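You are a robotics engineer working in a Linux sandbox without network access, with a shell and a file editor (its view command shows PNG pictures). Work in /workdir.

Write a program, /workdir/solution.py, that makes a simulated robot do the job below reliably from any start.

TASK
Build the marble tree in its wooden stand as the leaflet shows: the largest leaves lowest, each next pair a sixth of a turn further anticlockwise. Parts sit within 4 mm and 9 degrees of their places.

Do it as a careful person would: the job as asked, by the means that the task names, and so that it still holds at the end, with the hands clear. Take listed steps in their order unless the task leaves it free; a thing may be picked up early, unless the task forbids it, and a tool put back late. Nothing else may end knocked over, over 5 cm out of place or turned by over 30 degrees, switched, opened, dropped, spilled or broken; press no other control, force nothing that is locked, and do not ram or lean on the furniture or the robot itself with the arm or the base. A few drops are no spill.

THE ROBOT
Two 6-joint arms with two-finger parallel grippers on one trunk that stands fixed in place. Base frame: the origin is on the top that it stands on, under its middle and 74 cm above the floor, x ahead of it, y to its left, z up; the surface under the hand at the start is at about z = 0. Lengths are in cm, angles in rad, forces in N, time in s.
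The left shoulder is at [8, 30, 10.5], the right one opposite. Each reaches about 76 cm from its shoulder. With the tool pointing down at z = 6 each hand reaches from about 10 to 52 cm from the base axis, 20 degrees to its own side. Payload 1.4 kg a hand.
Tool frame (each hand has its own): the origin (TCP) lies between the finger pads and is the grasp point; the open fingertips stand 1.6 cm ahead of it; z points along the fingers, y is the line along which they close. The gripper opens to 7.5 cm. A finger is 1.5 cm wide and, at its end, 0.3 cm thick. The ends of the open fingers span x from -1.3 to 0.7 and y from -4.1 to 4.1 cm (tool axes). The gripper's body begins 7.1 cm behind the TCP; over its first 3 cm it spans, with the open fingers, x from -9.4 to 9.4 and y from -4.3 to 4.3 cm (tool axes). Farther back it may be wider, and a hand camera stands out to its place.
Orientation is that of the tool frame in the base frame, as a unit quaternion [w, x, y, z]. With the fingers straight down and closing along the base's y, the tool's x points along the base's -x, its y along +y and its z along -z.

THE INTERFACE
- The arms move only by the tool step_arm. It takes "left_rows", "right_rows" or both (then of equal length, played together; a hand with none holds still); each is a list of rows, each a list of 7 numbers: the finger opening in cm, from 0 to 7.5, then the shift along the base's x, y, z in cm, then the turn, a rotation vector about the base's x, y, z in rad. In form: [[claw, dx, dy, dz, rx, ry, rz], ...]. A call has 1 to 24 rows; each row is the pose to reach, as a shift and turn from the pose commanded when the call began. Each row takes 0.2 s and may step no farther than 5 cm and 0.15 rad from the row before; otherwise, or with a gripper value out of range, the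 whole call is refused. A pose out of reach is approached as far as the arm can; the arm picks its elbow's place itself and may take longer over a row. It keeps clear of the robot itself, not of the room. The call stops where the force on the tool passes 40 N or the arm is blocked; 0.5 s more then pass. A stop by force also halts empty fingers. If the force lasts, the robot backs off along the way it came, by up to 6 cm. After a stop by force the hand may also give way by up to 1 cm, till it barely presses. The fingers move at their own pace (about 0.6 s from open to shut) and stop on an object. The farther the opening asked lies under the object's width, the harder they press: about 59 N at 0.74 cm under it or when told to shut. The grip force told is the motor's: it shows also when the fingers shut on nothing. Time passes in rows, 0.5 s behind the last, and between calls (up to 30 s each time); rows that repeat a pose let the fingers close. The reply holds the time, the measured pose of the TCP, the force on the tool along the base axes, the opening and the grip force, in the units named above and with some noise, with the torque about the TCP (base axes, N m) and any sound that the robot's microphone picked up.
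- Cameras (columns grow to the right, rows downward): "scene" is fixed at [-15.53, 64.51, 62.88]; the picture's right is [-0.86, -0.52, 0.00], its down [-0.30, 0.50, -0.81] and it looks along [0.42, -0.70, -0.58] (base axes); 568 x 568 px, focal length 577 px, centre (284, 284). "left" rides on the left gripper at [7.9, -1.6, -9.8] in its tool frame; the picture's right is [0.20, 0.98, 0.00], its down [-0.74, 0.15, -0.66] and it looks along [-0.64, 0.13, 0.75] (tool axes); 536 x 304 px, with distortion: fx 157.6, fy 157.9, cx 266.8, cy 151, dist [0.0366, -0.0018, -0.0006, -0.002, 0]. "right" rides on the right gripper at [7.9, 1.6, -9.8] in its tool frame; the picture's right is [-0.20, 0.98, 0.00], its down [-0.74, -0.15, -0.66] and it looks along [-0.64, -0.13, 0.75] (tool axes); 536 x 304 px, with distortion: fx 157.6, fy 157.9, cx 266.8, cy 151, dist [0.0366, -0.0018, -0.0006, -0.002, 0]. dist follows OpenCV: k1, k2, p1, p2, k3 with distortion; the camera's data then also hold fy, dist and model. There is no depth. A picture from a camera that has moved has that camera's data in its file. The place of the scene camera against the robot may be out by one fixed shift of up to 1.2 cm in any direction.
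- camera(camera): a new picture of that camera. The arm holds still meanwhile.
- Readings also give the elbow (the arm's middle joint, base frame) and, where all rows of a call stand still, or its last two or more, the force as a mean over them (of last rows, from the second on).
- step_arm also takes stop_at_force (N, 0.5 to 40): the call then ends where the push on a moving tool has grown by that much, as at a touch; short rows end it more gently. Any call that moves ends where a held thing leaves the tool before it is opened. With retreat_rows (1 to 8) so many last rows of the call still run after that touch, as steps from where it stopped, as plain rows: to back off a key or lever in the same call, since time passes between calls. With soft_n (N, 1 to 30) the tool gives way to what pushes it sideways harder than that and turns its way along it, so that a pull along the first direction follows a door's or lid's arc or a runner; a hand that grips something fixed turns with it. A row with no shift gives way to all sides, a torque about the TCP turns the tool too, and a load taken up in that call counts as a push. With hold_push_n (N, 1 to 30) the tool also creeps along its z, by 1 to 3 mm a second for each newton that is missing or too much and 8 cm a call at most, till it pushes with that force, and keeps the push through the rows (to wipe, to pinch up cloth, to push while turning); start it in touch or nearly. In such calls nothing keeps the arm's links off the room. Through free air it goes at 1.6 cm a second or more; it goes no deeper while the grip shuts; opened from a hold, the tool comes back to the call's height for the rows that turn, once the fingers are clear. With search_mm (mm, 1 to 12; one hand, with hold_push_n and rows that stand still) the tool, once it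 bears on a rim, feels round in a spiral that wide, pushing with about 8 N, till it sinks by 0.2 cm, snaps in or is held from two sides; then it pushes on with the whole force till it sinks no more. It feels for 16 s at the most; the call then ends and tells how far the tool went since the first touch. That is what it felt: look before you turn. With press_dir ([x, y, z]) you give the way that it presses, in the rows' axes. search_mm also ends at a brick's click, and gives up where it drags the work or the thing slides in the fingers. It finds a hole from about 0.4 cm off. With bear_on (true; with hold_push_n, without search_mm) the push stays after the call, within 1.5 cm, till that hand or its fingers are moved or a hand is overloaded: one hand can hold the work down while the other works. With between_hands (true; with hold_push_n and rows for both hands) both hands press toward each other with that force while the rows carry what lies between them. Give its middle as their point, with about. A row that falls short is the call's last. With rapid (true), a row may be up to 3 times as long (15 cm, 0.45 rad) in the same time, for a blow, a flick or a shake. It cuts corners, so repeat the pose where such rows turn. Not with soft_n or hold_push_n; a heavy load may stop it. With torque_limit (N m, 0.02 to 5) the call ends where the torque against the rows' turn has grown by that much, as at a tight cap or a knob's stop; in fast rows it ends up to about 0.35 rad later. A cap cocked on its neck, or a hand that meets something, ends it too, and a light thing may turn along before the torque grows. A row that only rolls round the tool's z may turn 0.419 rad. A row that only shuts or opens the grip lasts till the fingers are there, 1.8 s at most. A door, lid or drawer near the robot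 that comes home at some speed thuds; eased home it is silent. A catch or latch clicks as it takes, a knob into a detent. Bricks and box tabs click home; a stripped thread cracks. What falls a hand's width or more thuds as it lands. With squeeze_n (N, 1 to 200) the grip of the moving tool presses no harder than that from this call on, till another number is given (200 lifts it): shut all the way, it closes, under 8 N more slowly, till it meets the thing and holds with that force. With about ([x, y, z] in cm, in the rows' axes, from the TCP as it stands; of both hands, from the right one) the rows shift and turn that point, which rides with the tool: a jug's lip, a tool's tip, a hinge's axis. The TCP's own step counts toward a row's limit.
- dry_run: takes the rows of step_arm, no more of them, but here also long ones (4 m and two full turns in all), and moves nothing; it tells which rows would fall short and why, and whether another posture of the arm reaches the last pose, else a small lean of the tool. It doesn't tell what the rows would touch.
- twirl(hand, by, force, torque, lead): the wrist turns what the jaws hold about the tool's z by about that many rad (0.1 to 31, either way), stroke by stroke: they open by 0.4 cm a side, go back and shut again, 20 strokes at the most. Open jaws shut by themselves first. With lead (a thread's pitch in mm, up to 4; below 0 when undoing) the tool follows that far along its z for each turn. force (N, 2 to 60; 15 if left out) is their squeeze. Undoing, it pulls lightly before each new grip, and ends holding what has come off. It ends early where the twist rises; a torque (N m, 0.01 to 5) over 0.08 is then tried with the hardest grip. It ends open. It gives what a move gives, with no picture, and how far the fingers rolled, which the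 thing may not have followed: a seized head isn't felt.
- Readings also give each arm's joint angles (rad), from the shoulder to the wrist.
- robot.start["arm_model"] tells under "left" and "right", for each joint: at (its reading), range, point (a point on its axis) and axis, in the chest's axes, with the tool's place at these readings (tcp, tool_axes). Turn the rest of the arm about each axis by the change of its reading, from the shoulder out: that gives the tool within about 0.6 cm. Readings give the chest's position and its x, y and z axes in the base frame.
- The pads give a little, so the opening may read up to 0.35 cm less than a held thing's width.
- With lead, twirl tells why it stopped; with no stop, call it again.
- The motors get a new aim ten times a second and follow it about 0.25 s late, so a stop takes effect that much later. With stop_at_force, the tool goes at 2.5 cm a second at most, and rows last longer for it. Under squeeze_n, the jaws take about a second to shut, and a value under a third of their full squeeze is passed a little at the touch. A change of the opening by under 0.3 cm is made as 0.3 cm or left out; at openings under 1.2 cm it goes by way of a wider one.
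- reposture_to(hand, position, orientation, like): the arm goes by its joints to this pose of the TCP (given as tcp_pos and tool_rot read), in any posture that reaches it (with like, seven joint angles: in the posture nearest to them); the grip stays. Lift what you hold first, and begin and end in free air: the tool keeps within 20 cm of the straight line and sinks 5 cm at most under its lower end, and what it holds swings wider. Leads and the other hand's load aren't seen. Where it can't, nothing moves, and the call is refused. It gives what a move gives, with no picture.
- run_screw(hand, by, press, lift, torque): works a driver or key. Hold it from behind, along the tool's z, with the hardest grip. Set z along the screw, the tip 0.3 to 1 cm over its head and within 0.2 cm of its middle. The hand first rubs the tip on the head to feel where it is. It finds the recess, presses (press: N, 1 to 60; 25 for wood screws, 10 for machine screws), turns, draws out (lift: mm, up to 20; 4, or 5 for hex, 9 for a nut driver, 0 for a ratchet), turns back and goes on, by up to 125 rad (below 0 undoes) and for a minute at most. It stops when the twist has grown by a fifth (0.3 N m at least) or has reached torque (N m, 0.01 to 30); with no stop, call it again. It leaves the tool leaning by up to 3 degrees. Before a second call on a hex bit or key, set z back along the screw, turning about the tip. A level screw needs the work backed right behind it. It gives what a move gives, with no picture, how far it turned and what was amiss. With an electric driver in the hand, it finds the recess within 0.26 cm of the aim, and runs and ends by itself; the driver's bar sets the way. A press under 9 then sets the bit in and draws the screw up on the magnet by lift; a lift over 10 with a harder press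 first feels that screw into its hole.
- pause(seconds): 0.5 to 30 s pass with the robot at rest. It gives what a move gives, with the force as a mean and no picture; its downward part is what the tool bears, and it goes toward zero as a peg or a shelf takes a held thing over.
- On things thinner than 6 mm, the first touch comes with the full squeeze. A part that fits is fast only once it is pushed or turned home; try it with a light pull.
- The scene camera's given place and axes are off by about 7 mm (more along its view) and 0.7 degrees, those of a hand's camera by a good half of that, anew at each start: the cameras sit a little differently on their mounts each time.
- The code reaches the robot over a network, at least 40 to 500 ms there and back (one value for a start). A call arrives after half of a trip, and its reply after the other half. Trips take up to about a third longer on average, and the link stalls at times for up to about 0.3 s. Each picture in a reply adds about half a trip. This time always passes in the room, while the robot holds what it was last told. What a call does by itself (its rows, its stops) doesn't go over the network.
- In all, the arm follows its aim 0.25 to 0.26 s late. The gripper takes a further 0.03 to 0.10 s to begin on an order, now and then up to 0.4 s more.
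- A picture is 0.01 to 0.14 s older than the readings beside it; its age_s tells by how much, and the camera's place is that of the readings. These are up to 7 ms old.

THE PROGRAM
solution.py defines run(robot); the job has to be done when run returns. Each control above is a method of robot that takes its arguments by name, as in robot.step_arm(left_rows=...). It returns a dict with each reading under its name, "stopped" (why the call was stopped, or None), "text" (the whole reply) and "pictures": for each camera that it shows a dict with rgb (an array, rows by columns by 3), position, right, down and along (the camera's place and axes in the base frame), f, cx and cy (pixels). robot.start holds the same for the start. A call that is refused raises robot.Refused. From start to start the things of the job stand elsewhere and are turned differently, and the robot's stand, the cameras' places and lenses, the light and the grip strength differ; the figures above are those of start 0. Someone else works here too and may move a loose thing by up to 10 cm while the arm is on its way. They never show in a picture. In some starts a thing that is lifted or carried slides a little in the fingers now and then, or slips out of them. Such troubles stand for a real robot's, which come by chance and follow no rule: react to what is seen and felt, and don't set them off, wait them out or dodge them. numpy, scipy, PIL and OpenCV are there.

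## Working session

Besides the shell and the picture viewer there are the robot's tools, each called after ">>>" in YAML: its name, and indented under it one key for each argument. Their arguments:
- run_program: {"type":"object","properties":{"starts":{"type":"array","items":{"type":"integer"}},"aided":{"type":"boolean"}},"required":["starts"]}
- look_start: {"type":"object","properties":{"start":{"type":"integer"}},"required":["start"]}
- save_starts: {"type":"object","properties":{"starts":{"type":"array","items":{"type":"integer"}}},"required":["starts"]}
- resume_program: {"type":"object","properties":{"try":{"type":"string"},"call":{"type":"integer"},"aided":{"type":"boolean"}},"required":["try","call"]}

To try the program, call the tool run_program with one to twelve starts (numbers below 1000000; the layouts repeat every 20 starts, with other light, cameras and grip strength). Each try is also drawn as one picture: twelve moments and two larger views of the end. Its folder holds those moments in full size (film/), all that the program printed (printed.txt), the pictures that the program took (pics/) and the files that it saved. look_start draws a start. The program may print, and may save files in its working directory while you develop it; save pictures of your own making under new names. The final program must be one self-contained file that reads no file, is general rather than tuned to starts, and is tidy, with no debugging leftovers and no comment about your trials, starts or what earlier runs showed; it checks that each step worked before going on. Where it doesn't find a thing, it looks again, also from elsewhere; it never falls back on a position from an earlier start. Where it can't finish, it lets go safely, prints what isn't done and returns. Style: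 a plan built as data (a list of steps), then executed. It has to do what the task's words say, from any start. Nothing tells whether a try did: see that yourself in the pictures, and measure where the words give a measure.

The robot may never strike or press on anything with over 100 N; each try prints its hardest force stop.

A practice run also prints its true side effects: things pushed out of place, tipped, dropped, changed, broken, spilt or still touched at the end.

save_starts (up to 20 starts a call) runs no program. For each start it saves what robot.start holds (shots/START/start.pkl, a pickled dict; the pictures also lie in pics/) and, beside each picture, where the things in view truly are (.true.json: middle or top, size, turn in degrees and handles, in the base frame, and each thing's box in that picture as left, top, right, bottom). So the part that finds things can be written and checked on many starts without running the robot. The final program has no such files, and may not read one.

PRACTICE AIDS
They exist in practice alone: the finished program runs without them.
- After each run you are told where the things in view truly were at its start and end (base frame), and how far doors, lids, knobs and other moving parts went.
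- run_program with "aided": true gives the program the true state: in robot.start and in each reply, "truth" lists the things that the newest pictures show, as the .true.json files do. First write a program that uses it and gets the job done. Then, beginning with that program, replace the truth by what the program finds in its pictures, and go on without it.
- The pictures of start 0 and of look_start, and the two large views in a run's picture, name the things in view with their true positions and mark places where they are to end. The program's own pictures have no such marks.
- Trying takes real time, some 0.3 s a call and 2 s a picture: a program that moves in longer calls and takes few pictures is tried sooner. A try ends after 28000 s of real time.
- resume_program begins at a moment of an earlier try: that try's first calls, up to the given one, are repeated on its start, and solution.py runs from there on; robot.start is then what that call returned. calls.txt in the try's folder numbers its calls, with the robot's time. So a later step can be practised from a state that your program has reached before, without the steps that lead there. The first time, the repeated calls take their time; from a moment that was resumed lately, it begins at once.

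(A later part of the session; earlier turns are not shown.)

```bash
cd /workdir; ls; wc -l src/*; cat mk.sh
```

```text
mk.sh
pics
res.pkl
runs
shots
solution.py
src
start0
tools
view
    29 src/a2_const.py
    85 src/a_geom.py
   131 src/b_shape.py
   188 src/c_view.py
   216 src/d_filter.py
    88 src/e_kin.py
   193 src/f_arm.py
   271 src/g_bench.py
   242 src/h_plan.py
   548 src/i_build.py
  1991 total
#!/bin/bash
# mk.sh [dev [limit]]
cd /workdir; cat src/a_geom.py src/a2_const.py src/[b-z]_*.py > solution.py
if [ "$1" = dev ]; then cat tools/hooks.py >> solution.py; [ -n "$2" ] && echo "_D['limit']=$2" >> solution.py; [ -n "$3" ] && echo "_D['drops']=$3; TRIES=25" >> solution.py; fi
python3 -m py_compile solution.py; rm -rf __pycache__
```

```bash
cd /workdir; cat src/i_build.py
```

```text
# ---------------------------------------------------------------- building

# Where a hand looks over the table from: (side, bearing toward the middle, distance, height, tilt).
LOOKOUTS = [("left", 25, 21, 18, 10), ("right", 12, 21, 18, 10), ("right", 48, 25, 18, 12),
            ("left", 55, 25, 18, 12), ("left", 22, 31, 19, 16), ("right", 10, 31, 19, 16),
            ("left", -10, 21, 18, 10), ("right", -25, 21, 18, 10), ("left", 30, 15, 14, 2), ("right", 20, 15, 14, 2),
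            ("left", -50, 17, 16, 4), ("right", -50, 17, 16, 4), ("left", 55, 35, 20, 22), ("right", 55, 35, 20, 22)]
REST, SHOWING = (-15, 20, 18, 12), (60, 30, 36, 85)
NARROW = 1.5  # The opening of a hand that only looks.
IN_HAND = np.array([0.2, 0.03, 0.2, 0.4 * DEG, 3 * DEG, 2 * DEG])
SEATED = spread(0.025, 0.015, 0.25, 1.0)
NUDGED = spread(0.7, 0, 0, 8)
AWKWARD = 5.0  # A part whose move to the tree costs more than this is first put somewhere handier.
CRAMPED = 10.0  # A part whose move from under the tree costs more than this is uncovered further.
TRIES = 18

Step = namedtuple("Step", "name action kind turn", defaults=(None, 0.0))


def stands(part):
    return lean_of(part.pose()) < 45 * DEG


def before_grip(part, grip, distance):
    """The tool's pose that far before a grip: along the part's axis for a true grip, else straight above it."""
    return shift(*distance * (part.pose()[:3, 2] if grip.true else UP)) @ part.pose() @ grip.tool


class Builder:
    def __init__(self, robot):
        self.bench = Bench(robot)
        self.resting = set()
        self.homes = []  # Level places that parts were taken from, with the parts' kinds.
        self.spoilt = []  # Viewpoints that did not serve for this part.
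        self.begun = []  # The steps that put on a part, as far as they have been begun.
        self.buried = None  # A part that has fallen where the tree keeps the hands from it.

    # Getting about

    def lookout(self, arm, bearing, distance, height, tilt):
        base = arm.kinematics.base
        heading = -np.sign(base[1]) * bearing * DEG
        return aimed(base + rot(UP * heading) @ [distance, 0, height], heading, tilt * DEG)

    def travel(self, arm, goal, opening=None):
        self.resting.discard(arm)
        widest = max(arm.width, opening or 0)
        arm.swing(Room(self.bench, arm).route(goal, widest), opening)

    def rest(self, arm):
        if arm not in self.resting:
            self.travel(arm, self.lookout(arm, *REST))
            self.resting.add(arm)

    def look_from(self, arm, target, bearings, distances, elevations, other_way=()):
        """Take a hand to the best viewpoint that it can get to and that leaves the other hand its way."""
        other, tried = self.bench.other(arm), list(self.spoilt)
        room = Room(self.bench, arm, sinks=other.command[2, 3] - other_way[-1][2, 3] if other_way else 0)
        for tool in viewpoints(room, target, bearings, distances, elevations, NARROW):
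            if len(tried) > len(self.spoilt) + 7:
                break
            if all(apart(tool, earlier)[0] > 4 for earlier in tried):
                tried.append(tool)
                try:
                    self.travel(arm, tool, NARROW)
                except Trouble as trouble:
                    print(f"Trying another viewpoint: {trouble}.")
                    continue
                if not other_way or other.may_go(other_way):
                    return tool
        self.spoilt = []
        raise Trouble("there is no viewpoint")

    # Finding

    def arms_near(self, point):
        return sorted(self.bench.arms, key=lambda arm: np.linalg.norm(arm.kinematics.base - point))

    def peer(self, arm, target, aside, distances, elevations):
        """Look at a point from near by, from about so many degrees beside the arm's own foot."""
        self.rest(self.bench.other(arm))
        ahead = np.arctan2(*(target - arm.kinematics.base)[1::-1]) + aside * DEG
        self.look_from(arm, target, [(ahead + k * DEG, abs(k) / 30) for k in range(-30, 31, 10)], distances, elevations)
        self.bench.observe(arm)

    def look_out(self, side, *place):
        arm = self.bench.arms[side == "right"]
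        tool = self.lookout(arm, *place)
        self.rest(self.bench.other(arm))
        if arm.held or Room(self.bench, arm).gap_at(tool, WIDE_OPEN) < 2.5:
            raise Trouble("a lookout is blocked")
        self.travel(arm, tool, WIDE_OPEN)
        self.bench.observe(arm)

    def survey(self, kinds):
        """Look from one place after another until no part of these kinds is missing."""
        for lookout in LOOKOUTS:
            if any(part.kind in kinds for part in self.bench.missing()):
                with suppress(Trouble):
                    self.look_out(*lookout)

    def look_for(self, part):
        """Look round the place where a part got lost, then all over, till two views in a row agree on how it lies."""
        bench, lookouts = self.bench, list(LOOKOUTS)
        for number, aside in enumerate([0, 40, -40] * 7):
            seen, target = part.found, part.middle()
            with suppress(Trouble):
                if seen or number < 5 or not lookouts:
                    target[2] = target[2] if seen else 2
                    self.peer(self.arms_near(target)[number // 3 % 2], target, aside, (17, 21, 25), (55, 65, 45))
                else:
                    self.look_out(*lookouts.pop(0))
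                place = bench.recognise(bench.views[0], part)
                if place is not None:
                    if seen and part.found and alike(part.kind, place, part.pose(), 0.8, 15 * DEG):
                        return
                    bench.try_place(bench.views[0], part, place, FALLEN)

    def find_parts(self, step):
        for arm in self.bench.arms:
            arm.rise(3)
        self.survey(KIT)
        if not self.bench.stand.found:
            raise Trouble("the stand was not found")

    def study_stand(self, step=None):
        """Measure where the tree stands and how it is turned. While it has no leaves, choose how they are to point."""
        bench, stand, scores = self.bench, self.bench.stand, NO_SCORES
        self.survey([STAND])
        stand.found, leafy = True, bench.leafy()
        stand.loosen(NUDGED * leafy)
        for aside, distances in ((0, (14, 16, 20, 25)), (-20, (9.5, 11, 13)), (20, (9.5, 11, 13)))[:1 if leafy else 3]:
            peg = apply(stand.pose(), STAND_TOP * UP) if leafy else self.peg_top()
            self.peer(self.arms_near(peg)[0], peg, aside, distances, (45, 55))
            if not any(bench.sighting(parts, bench.views).good() for parts in (bench.tree, [stand])):
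                stand.found = False
                bench.estimate.discount(0.1)
                bench.search(bench.views[0])
                raise Trouble("the stand is not where it was seen")
            scores = bench.find_turn(stand, scores)
        if not leafy:
            yaw = yaw_of(stand.pose())
            wanted = 90 * DEG if abs(wrap(yaw - 90 * DEG, 60 * DEG)) < 18 * DEG else 0
            stand.turn(wanted - yaw + wrap(yaw - wanted, 60 * DEG))

    # The tree

    def host(self):
        """The part whose peg takes the next one."""
        return [part for part in self.bench.tree if part.colour not in LEAVES][-1]

    def seat_levels(self):
        """How high over the host's foot the next part sits, and how much of the peg stands over that."""
        top = self.bench.tree[-1]
        if top is self.bench.stand:
            return STAND_SEAT, STAND_TOP - STAND_SEAT
        height = TRUNK_BODY + HUB_HEIGHT * (top.colour in LEAVES)
        return height, TRUNK_TOP - height

    def seat(self, turn):
        """The next part's pose for a turn against the stand; the peg's play takes up a little of what it is off."""
        host = self.host().pose()
        wanted = yaw_of(self.bench.stand.pose()) + turn - yaw_of(host)
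        off = wrap(wanted, 60 * DEG)
        return host @ upright(self.seat_levels()[0] * UP, wanted - off + np.clip(off, -1.5 * DEG, 1.5 * DEG))

    def peg_top(self):
        return apply(self.seat(0), self.seat_levels()[1] * UP)

    def sits(self, part, turn):
        """Whether a part is down on the peg, and leaves with the right turn."""
        off = inv(self.seat(turn)) @ part.pose()
        twist = wrap(yaw_of(part.pose()) - yaw_of(self.bench.stand.pose()) - turn, part.kind.symmetry)
        return (part.found and np.abs(off[:3, 3]).max() < 0.25 and lean_of(off) < 6 * DEG
                and (part.colour not in LEAVES or abs(twist) < 7.5 * DEG))

    def join(self, part, turn):
        """Count a part that sits on the peg as one of the tree."""
        yaw = yaw_of(inv(self.seat(turn)) @ part.pose())
        off = wrap(yaw, part.kind.symmetry)
        part.put(self.seat(turn) @ about(2, yaw - off + np.clip(off, -5 * DEG, 5 * DEG)), SEATED, self.host())
        part.strayed, self.spoilt = False, []
        self.bench.tree.append(part)

    # Choosing a move

    def tree_goals(self, step):
        options = [(0.0, self.seat(turn)) for turn in step.turn + like_turns(step.kind)]
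        return Goals(step.kind, options, self.seat_levels()[1] + OVER_PEG, on_tree=True)

    def righting_goals(self, kind):
        """Poses from which a part drops back onto its foot."""
        places = free_places(self.bench, kind, *kind.tipping * np.array([0.4, 0.7, 0.85, 1]))
        options = [(cost + 2 * (lean_of(place) / kind.tipping) ** 4, place @ about(2, turn)) for turn in rough_turns(kind)
                   for cost, place in places]
        return Goals(kind, options, drop=5.0 if kind.colour in LEAVES else 0.6)

    def stops(self, part, lean):
        """Places to set a part down at: where others have been taken from, and on the bare table."""
        others = [other for other in self.bench.parts if other.in_the_way and other is not part]
        points = cKDTree(np.vstack([apply(other.pose(), other.shape.points) for other in others])[:, :2])
        for home, kind in self.homes if lean == 0 else []:
            if kind.shape.reach > part.shape.reach - 1 and (kind.colour in LEAVES or part.colour not in LEAVES):
                if points.query(apply(home, part.shape.points)[:, :2])[0].min() > 0.8:
                    yield 0.0, home
        yield from free_places(self.bench, part.kind, lean)

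    def stop_goals(self, part):
        """Wherever a part may be set down, standing or else lying."""
        options = [(cost + lean, stop @ about(2, turn)) for lean in part.kind.leans[:2]
                   for cost, stop in self.stops(part, lean) for turn in rough_turns(part.kind)]
        return Goals(part.kind, options, drop=0.5)

    def move_aside(self, part):
        return self.stop_goals(part).best(picks_for(self.bench, self.bench.arms, part, part.pose(), True))

    def next_move(self, step, part):
        """Onto the tree for a part that stands, else back onto its foot; first to a handier place where that helps."""
        bench, kind, lies = self.bench, part.kind, not stands(part)
        goals = self.righting_goals(kind) if lies else self.tree_goals(step)
        move = goals.best(picks_for(bench, bench.arms, part, part.pose(), lies))
        if move and (lies or move.cost < AWKWARD):
            return move
        picks, limit = picks_for(bench, bench.arms, part, part.pose(), True), move.cost - 1 if move else np.inf
        for cost, stop in self.stops(part, kind.leans[1] if lies else 0) if picks else []:
            relay = Goals(kind, [(cost, stop @ about(2, turn)) for turn in rough_turns(kind)], drop=0.5 * lies).best(picks)
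            if relay and relay.cost < limit:
                onward = goals.best(picks_for(bench, bench.arms, part, stop, lies))
                if onward and onward.cost < min(limit, np.inf if lies else AWKWARD + 1):
                    return relay
        if not move:
            raise Trouble(f"no hand can take the {kind.name}")
        return move

    def choose(self, step):
        """The part for a step: one that has strayed, else one near a shoulder, which is hard to lift high later."""
        bench, goals = self.bench, self.tree_goals(step)
        parts = [part for part in bench.loose() if part.kind is step.kind]
        for part in parts:
            if not part.found and (part.strayed or part.in_the_way):
                self.look_for(part)
        if not any(part.found for part in parts):
            self.survey([step.kind])
        if not any(part.found for part in parts):
            raise Trouble(f"the {step.kind.name} was not found")

        def rank(part):
            move = goals.best(picks_for(bench, bench.arms, part, part.pose(), False))
            return not part.strayed, move.cost + 0.15 * np.linalg.norm(
                move.arm.kinematics.base - part.pose()[:3, 3]) if move else np.inf

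        return min((part for part in parts if part.found), key=rank)

    # Taking a part and setting it down

    def check_loose(self, arm, part, scores=NO_SCORES):
        """Look at a part that is about to be taken."""
        if not self.bench.observe(arm)[part].good() and not part.found:
            raise Trouble(f"the {part.kind.name} is not where it was seen")
        return self.bench.find_turn(part, scores) if part.kind is TRUNK and stands(part) else scores

    def take(self, part, move):
        """Pick a part up; the move is planned again, for the same arm, when the part has been seen from near by."""
        arm, kind = move.arm, part.kind
        self.rest(self.bench.other(arm))
        self.travel(arm, shift(z=OVER_PICK) @ part.pose() @ move.grip.tool, move.grip.opening)
        scores = self.check_loose(arm, part)
        move = move.goals.best(picks_for(self.bench, [arm], part, part.pose(), not move.goals.on_tree))
        if not move:
            raise Trouble(f"the {kind.name} is out of that hand's reach")
        over = shift(z=OVER_PICK) @ part.pose() @ move.grip.tool
        if np.max(np.divide(apart(arm.hand.pose(), over), (1.5, 0.2))) > 1 or arm.opening != move.grip.opening:
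            self.travel(arm, over, move.grip.opening)
        arm.settle(arm.hand, before_grip(part, move.grip, 1.3), 0.3, 1)
        before = part.pose()
        self.check_loose(arm, part, scores)
        if not alike(kind, before, part.pose(), 1, 20 * DEG):
            raise Trouble(f"the {kind.name} has been moved")
        turned = yaw_of(inv(before) @ part.pose())
        part.turn(wrap(turned, kind.symmetry) - turned)
        home = upright(part.pose()[:3, 3], yaw_of(part.pose()))
        self.grasp(arm, part, move.grip)
        if part in self.bench.tree:
            self.bench.tree.remove(part)
        elif not part.strayed and move.grip.true:
            self.homes.append((home, kind))
        arm.rise(OVER_PICK - 1)
        return move

    def grasp(self, arm, part, grip):
        kind, tool = part.kind, part.pose() @ grip.tool
        arm.settle(arm.hand, before_grip(part, grip, 1.3), 0.13, 4)
        arm.glide(arm.hand, [before_grip(part, grip, z) for z in (0.9, 0.5, 0.25, 0)])
        beyond, miss = 0.0, arm.miss(arm.hand, tool)
        while beyond < 0.8 and miss[2] > 0.12 and np.hypot(*miss[:2]) < 0.6:
            beyond += min(miss[2], 0.35)
            arm.glide(arm.hand, [shift(z=-beyond) @ tool])
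            miss = arm.miss(arm.hand, tool)
        if miss[2] < 0.38 and np.hypot(*miss[:2]) < 0.6:
            arm.set_fingers(0)
        if self.bench.at_tree(part):
            self.bench.stand.loosen(NUDGED * [1, 1, 1, 1, 1, self.bench.leafy()])
        if not -0.35 < arm.width - grip.width < (-0.02 if grip.true else 0.3):
            arm.set_fingers(grip.opening)
            arm.rise(OVER_PICK)
            part.loosen(spread(0.5, 0.03, 1, 10) * (part not in self.bench.tree))
            part.found = not part.strayed
            raise Trouble(f"the fingers did not get hold of the {kind.name}")
        # The fingers centre the part, stand it square between them, and line up a peg's flats.
        pivot = pose(rot(UP * np.arctan2(-grip.tool[0, 1], grip.tool[1, 1])), apply(grip.tool, UP))
        meant = arm.hand.pose() @ inv(grip.tool) @ pivot
        off = inv(meant) @ part.pose() @ pivot
        turn = rotvec(off[:3, :3]) * [0, 1, kind is not TRUNK]
        part.put(meant @ pose(rot(turn), off[:3, 3] * [1, 0, 1]) @ inv(pivot),
                 IN_HAND * [1, 1, 1, 1, 1, 0.5 if kind is TRUNK else 1], arm.hand, pivot)
        arm.held, arm.grip = part, grip

    def set_down(self, arm, goal):
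        """Put the part in the hand down at that pose, and let go of it."""
        part = arm.held
        self.travel(arm, shift(z=OVER_PICK - 1) @ goal @ inv(part.local()))
        arm.settle(part, shift(z=1.0) @ goal, 0.2, 2)
        arm.glide(part, [shift(z=z) @ goal for z in (0.6, 0.3, 0.1, -0.05)])
        arm.held = None
        part.lose()
        if lean_of(goal) < DEG:
            part.put(upright([*part.pose()[:2, 3], goal[2, 3]], yaw_of(part.pose())), spread(0.4, 0.06, 0.7, 5))
            part.found = part.in_the_way = True
        arm.set_fingers(arm.grip.opening + 0.3)
        arm.rise(OVER_PICK)

    def put_back(self):
        """Set what a hand holds down on a free place."""
        arm = self.bench.holder()
        if arm:
            move = self.stop_goals(arm.held).best(pick_in_hand(self.bench, arm))
            if not move:
                raise Trouble(f"there is no place for the {arm.held.kind.name}")
            self.rest(self.bench.other(arm))
            self.set_down(arm, move.goal)

    def fetch(self, step):
        """Take the part for a step in a true grip; there is nothing to take if it has dropped into its place."""
        for _ in range(5):
            part = self.choose(step)
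            if self.sits(part, step.turn):
                return self.join(part, step.turn)
            move = self.take(part, self.next_move(step, part))
            if move.goals.on_tree:
                return
            self.set_down(move.arm, move.goal)
        raise Trouble(f"the {step.kind.name} does not come to stand within reach")

    def set_aside(self, part, move):
        if not move:
            raise Trouble(f"no hand can take the {part.kind.name} away")
        move = self.take(part, move)
        self.set_down(move.arm, move.goal)

    def take_off_storey(self):
        """Take parts off the tree till a pair of leaves has gone."""
        for top in self.bench.tree[:0:-1]:
            self.set_aside(top, self.move_aside(top))
            if top.colour in LEAVES:
                return

    def dig_out(self, part):
        """Take the tree down till a hand gets well at a part that has fallen into it, and set that one aside."""
        self.put_back()
        while self.bench.at_tree(part):
            self.take_off_storey()
            self.look_for(part)
            move = self.move_aside(part) if part.found else None
            if len(self.bench.tree) == 1 or move and move.cost < CRAMPED:
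                self.set_aside(part, move)
                break
        self.buried = None
        self.study_stand()

    # Putting it on

    def study_socket(self, arm):
        """Show the underside of the part in the hand to the other hand's camera, to see how its socket is turned."""
        bench, part, other, scores = self.bench, arm.held, self.bench.other(arm), NO_SCORES
        self.rest(other)
        self.travel(arm, self.lookout(arm, *SHOWING))
        for _ in range(2):
            place = part.pose()
            ahead, upward = np.arctan2(place[1, 2], place[0, 2]), np.arcsin(place[2, 2]) / DEG
            bearings = [(ahead + k * DEG, abs(k) / 40) for k in range(-50, 51, 10)]
            self.spoilt.append(self.look_from(other, place[:3, 3], bearings, (12, 14, 16, 19), -upward + np.array([10, 25, -5])))
            bench.observe(*bench.arms)
            scores = bench.find_turn(part, scores)

    def watch(self, arm):
        """Bring the other hand's camera to where it sees the peg from the side of this hand."""
        heading = np.arctan2(-arm.hand.pose()[0, 1], arm.hand.pose()[1, 1])
        bearings = [(heading + angle, 4 * (1 - side) + 3 * (side < 0.6))
                    for angle, side in zip(ALL_ROUND, np.abs(np.sin(ALL_ROUND))) if side > 0.4]
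        drop = arm.held.pose()[2, 3] - self.seat(0)[2, 3] + 1
        way = [shift(*offset) @ arm.command for z in np.linspace(1, -drop, 4)
               for offset in np.c_[ring(1.8, 5), np.full(5, z)]]
        elevations = (20, 30, 40) if self.host() is self.bench.stand else (10, 20, 30, 40)
        way = [tool for tool in way if arm.kinematics.margin(arm.kinematics.angles(tool)) > 0.03]
        return self.look_from(self.bench.other(arm), self.peg_top(), bearings, (15, 17, 19, 22, 25, 29), elevations, way)

    def look_at_held(self, arm):
        bench, part = self.bench, arm.held
        bench.observe(*bench.arms)
        for view in bench.views:
            if not bench.sighting([part], [view]).good():
                raise Trouble(f"the {part.kind.name} does not show in the fingers")
        if not bench.sighting(bench.tree[-2:], [bench.views[bench.arms.index(bench.other(arm))]]).good():
            raise Trouble("the tree does not show where it was")

    def line_up(self, arm, turn):
        """Hold the part just over the peg, truly in line with it."""
        part, peg = arm.held, self.seat_levels()[1]
        arm.settle(part, shift(z=peg + 1.0) @ self.seat(turn), 0.3, 1)
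        part.loosen(IN_HAND * [1, 0.3, 1, 0.5, 1, 0.1 if part.kind is TRUNK else 1])
        self.look_at_held(arm)
        for _ in range(4):
            arm.settle(part, shift(z=peg + 0.35) @ self.seat(turn), 0.06, 5)
            self.look_at_held(arm)
            if within(arm.miss(part, shift(z=peg + 0.35) @ self.seat(turn)), 0.08):
                return

    def lower(self, arm, turn):
        """Slide the part down the peg, with a little twisting where it catches; tells whether it went home."""
        part, seat, peg = arm.held, self.seat(turn), self.seat_levels()[1]

        def go(heights, twists=(0,)):
            arm.glide(part, [shift(z=z) @ seat @ about(2, twist * DEG) for z, twist in product(heights, twists)])
            return arm.miss(part, seat)[2]

        height = go(peg - np.array([0, 0.3, 0.6, 0.9, 1.1]))
        for twist in (3, 6):
            if height > peg - 0.6:
                height = go([peg - 1.15], [twist, twist, -twist, -twist, 0])
        if height > peg - 0.6:
            return False
        height = go(np.arange(-0.1, max(height - 0.3, 0), 0.4)[::-1])
        if height > 0.1:
            height = go([-0.5], [0, 3, -3, 0])
        return height < 0.2

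    def put_on(self, arm, turn):
        bench, part, peg = self.bench, arm.held, self.seat_levels()[1]
        self.rest(bench.other(arm))
        self.travel(arm, shift(z=peg + OVER_PEG) @ self.seat(turn) @ inv(part.local()))
        self.spoilt.append(self.watch(arm))
        for _ in range(3):
            self.line_up(arm, turn)
            home = self.lower(arm, turn)
            bench.stand.loosen(spread(0.1, 0, 0, 0.7))
            self.host().loosen(spread(0.02, 0, 0.2, 0.7))
            if home:
                break
            arm.rise(peg + OVER_PEG - arm.miss(part, self.seat(turn))[2])
        else:
            raise Trouble(f"the {part.kind.name} does not go onto the peg")
        place = part.pose()
        arm.held = None
        part.put(place, spread(0.15, 0.15, 1.5, 1.0), self.host())
        arm.set_fingers(part.kind.opening + 0.3)
        arm.rise(peg + OVER_PEG)
        if not (bench.observe(*bench.arms)[part].good() and self.sits(part, turn)):
            part.put(part.pose(), spread(0.2, 0.2, 2, 3))
            part.strayed = True
            self.look_for(part)
        if not self.sits(part, turn):
            raise Trouble(f"the {part.kind.name} does not sit right")
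        self.join(part, turn)

    # The steps

    def add(self, step):
        """Put on a step's part, after any that had to be taken off again."""
        if step not in self.begun:
            self.begun.append(step)
        if not self.bench.stand.found:
            self.start_afresh()
        if self.buried:
            self.dig_out(self.buried)
        for step in self.begun[len(self.bench.tree) - 1:]:
            self.add_next(step)

    def add_next(self, step):
        bench = self.bench
        if not (bench.holder() and bench.holder().grip.true):
            self.put_back()
            self.fetch(step)
        arm = bench.holder()
        if arm:
            if step.kind is BUD:
                self.study_socket(arm)
            move = self.tree_goals(step).best(pick_in_hand(bench, arm))
            if not move:
                self.put_back()
                raise Trouble("this grip does not reach the tree")
            self.put_on(arm, step.turn + like_turns(step.kind)[move.number])

    def clear_hands(self, step):
        self.put_back()
        for arm in self.bench.arms:
            self.rest(arm)

    def start_afresh(self):
        """Empty the hands, measure the tree again, and see whether the part that is due next has fallen into it."""
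        bench = self.bench
        self.put_back()
        self.study_stand()
        due = self.begun[len(bench.tree) - 1].kind
        fallen = [part for part in bench.loose() if part.kind is due and bench.at_tree(part)]
        if not self.buried and len(bench.tree) > 1:
            self.buried = min(fallen, key=lambda part: bench.from_stand(part.middle()), default=None)

    def perform(self, step):
        """Try a step till it has worked; every fourth try to add a part begins afresh."""
        for attempt in range(1, TRIES + 1):
            try:
                if step.kind and attempt % 4 == 0:
                    self.start_afresh()
                step.action(self, step)
                return True
            except Trouble as trouble:
                print(f"Trouble: {trouble}.")
        return False


PLAN = [Step("find the parts", Builder.find_parts), Step("measure the stand", Builder.study_stand)]
for storey, leaf_colour in enumerate(LEAVES):
    PLAN += [Step(f"put on trunk piece {storey + 1}", Builder.add, TRUNK),
             Step(f"put on the {leaf_colour} leaves", Builder.add, LEAF[leaf_colour], storey * 60 * DEG)]
PLAN += [Step("put on the bud", Builder.add, BUD), Step("clear the hands", Builder.clear_hands)]


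def run(robot):
    builder = Builder(robot)
    for number, step in enumerate(PLAN):
        if not builder.perform(step):
            builder.perform(PLAN[-1])
            undone = builder.begun[len(builder.bench.tree) - 1:-1]
            print("Not done:", ", ".join(step.name for step in undone + PLAN[number:]))
            return
    print("Done: the marble tree is built.")
```

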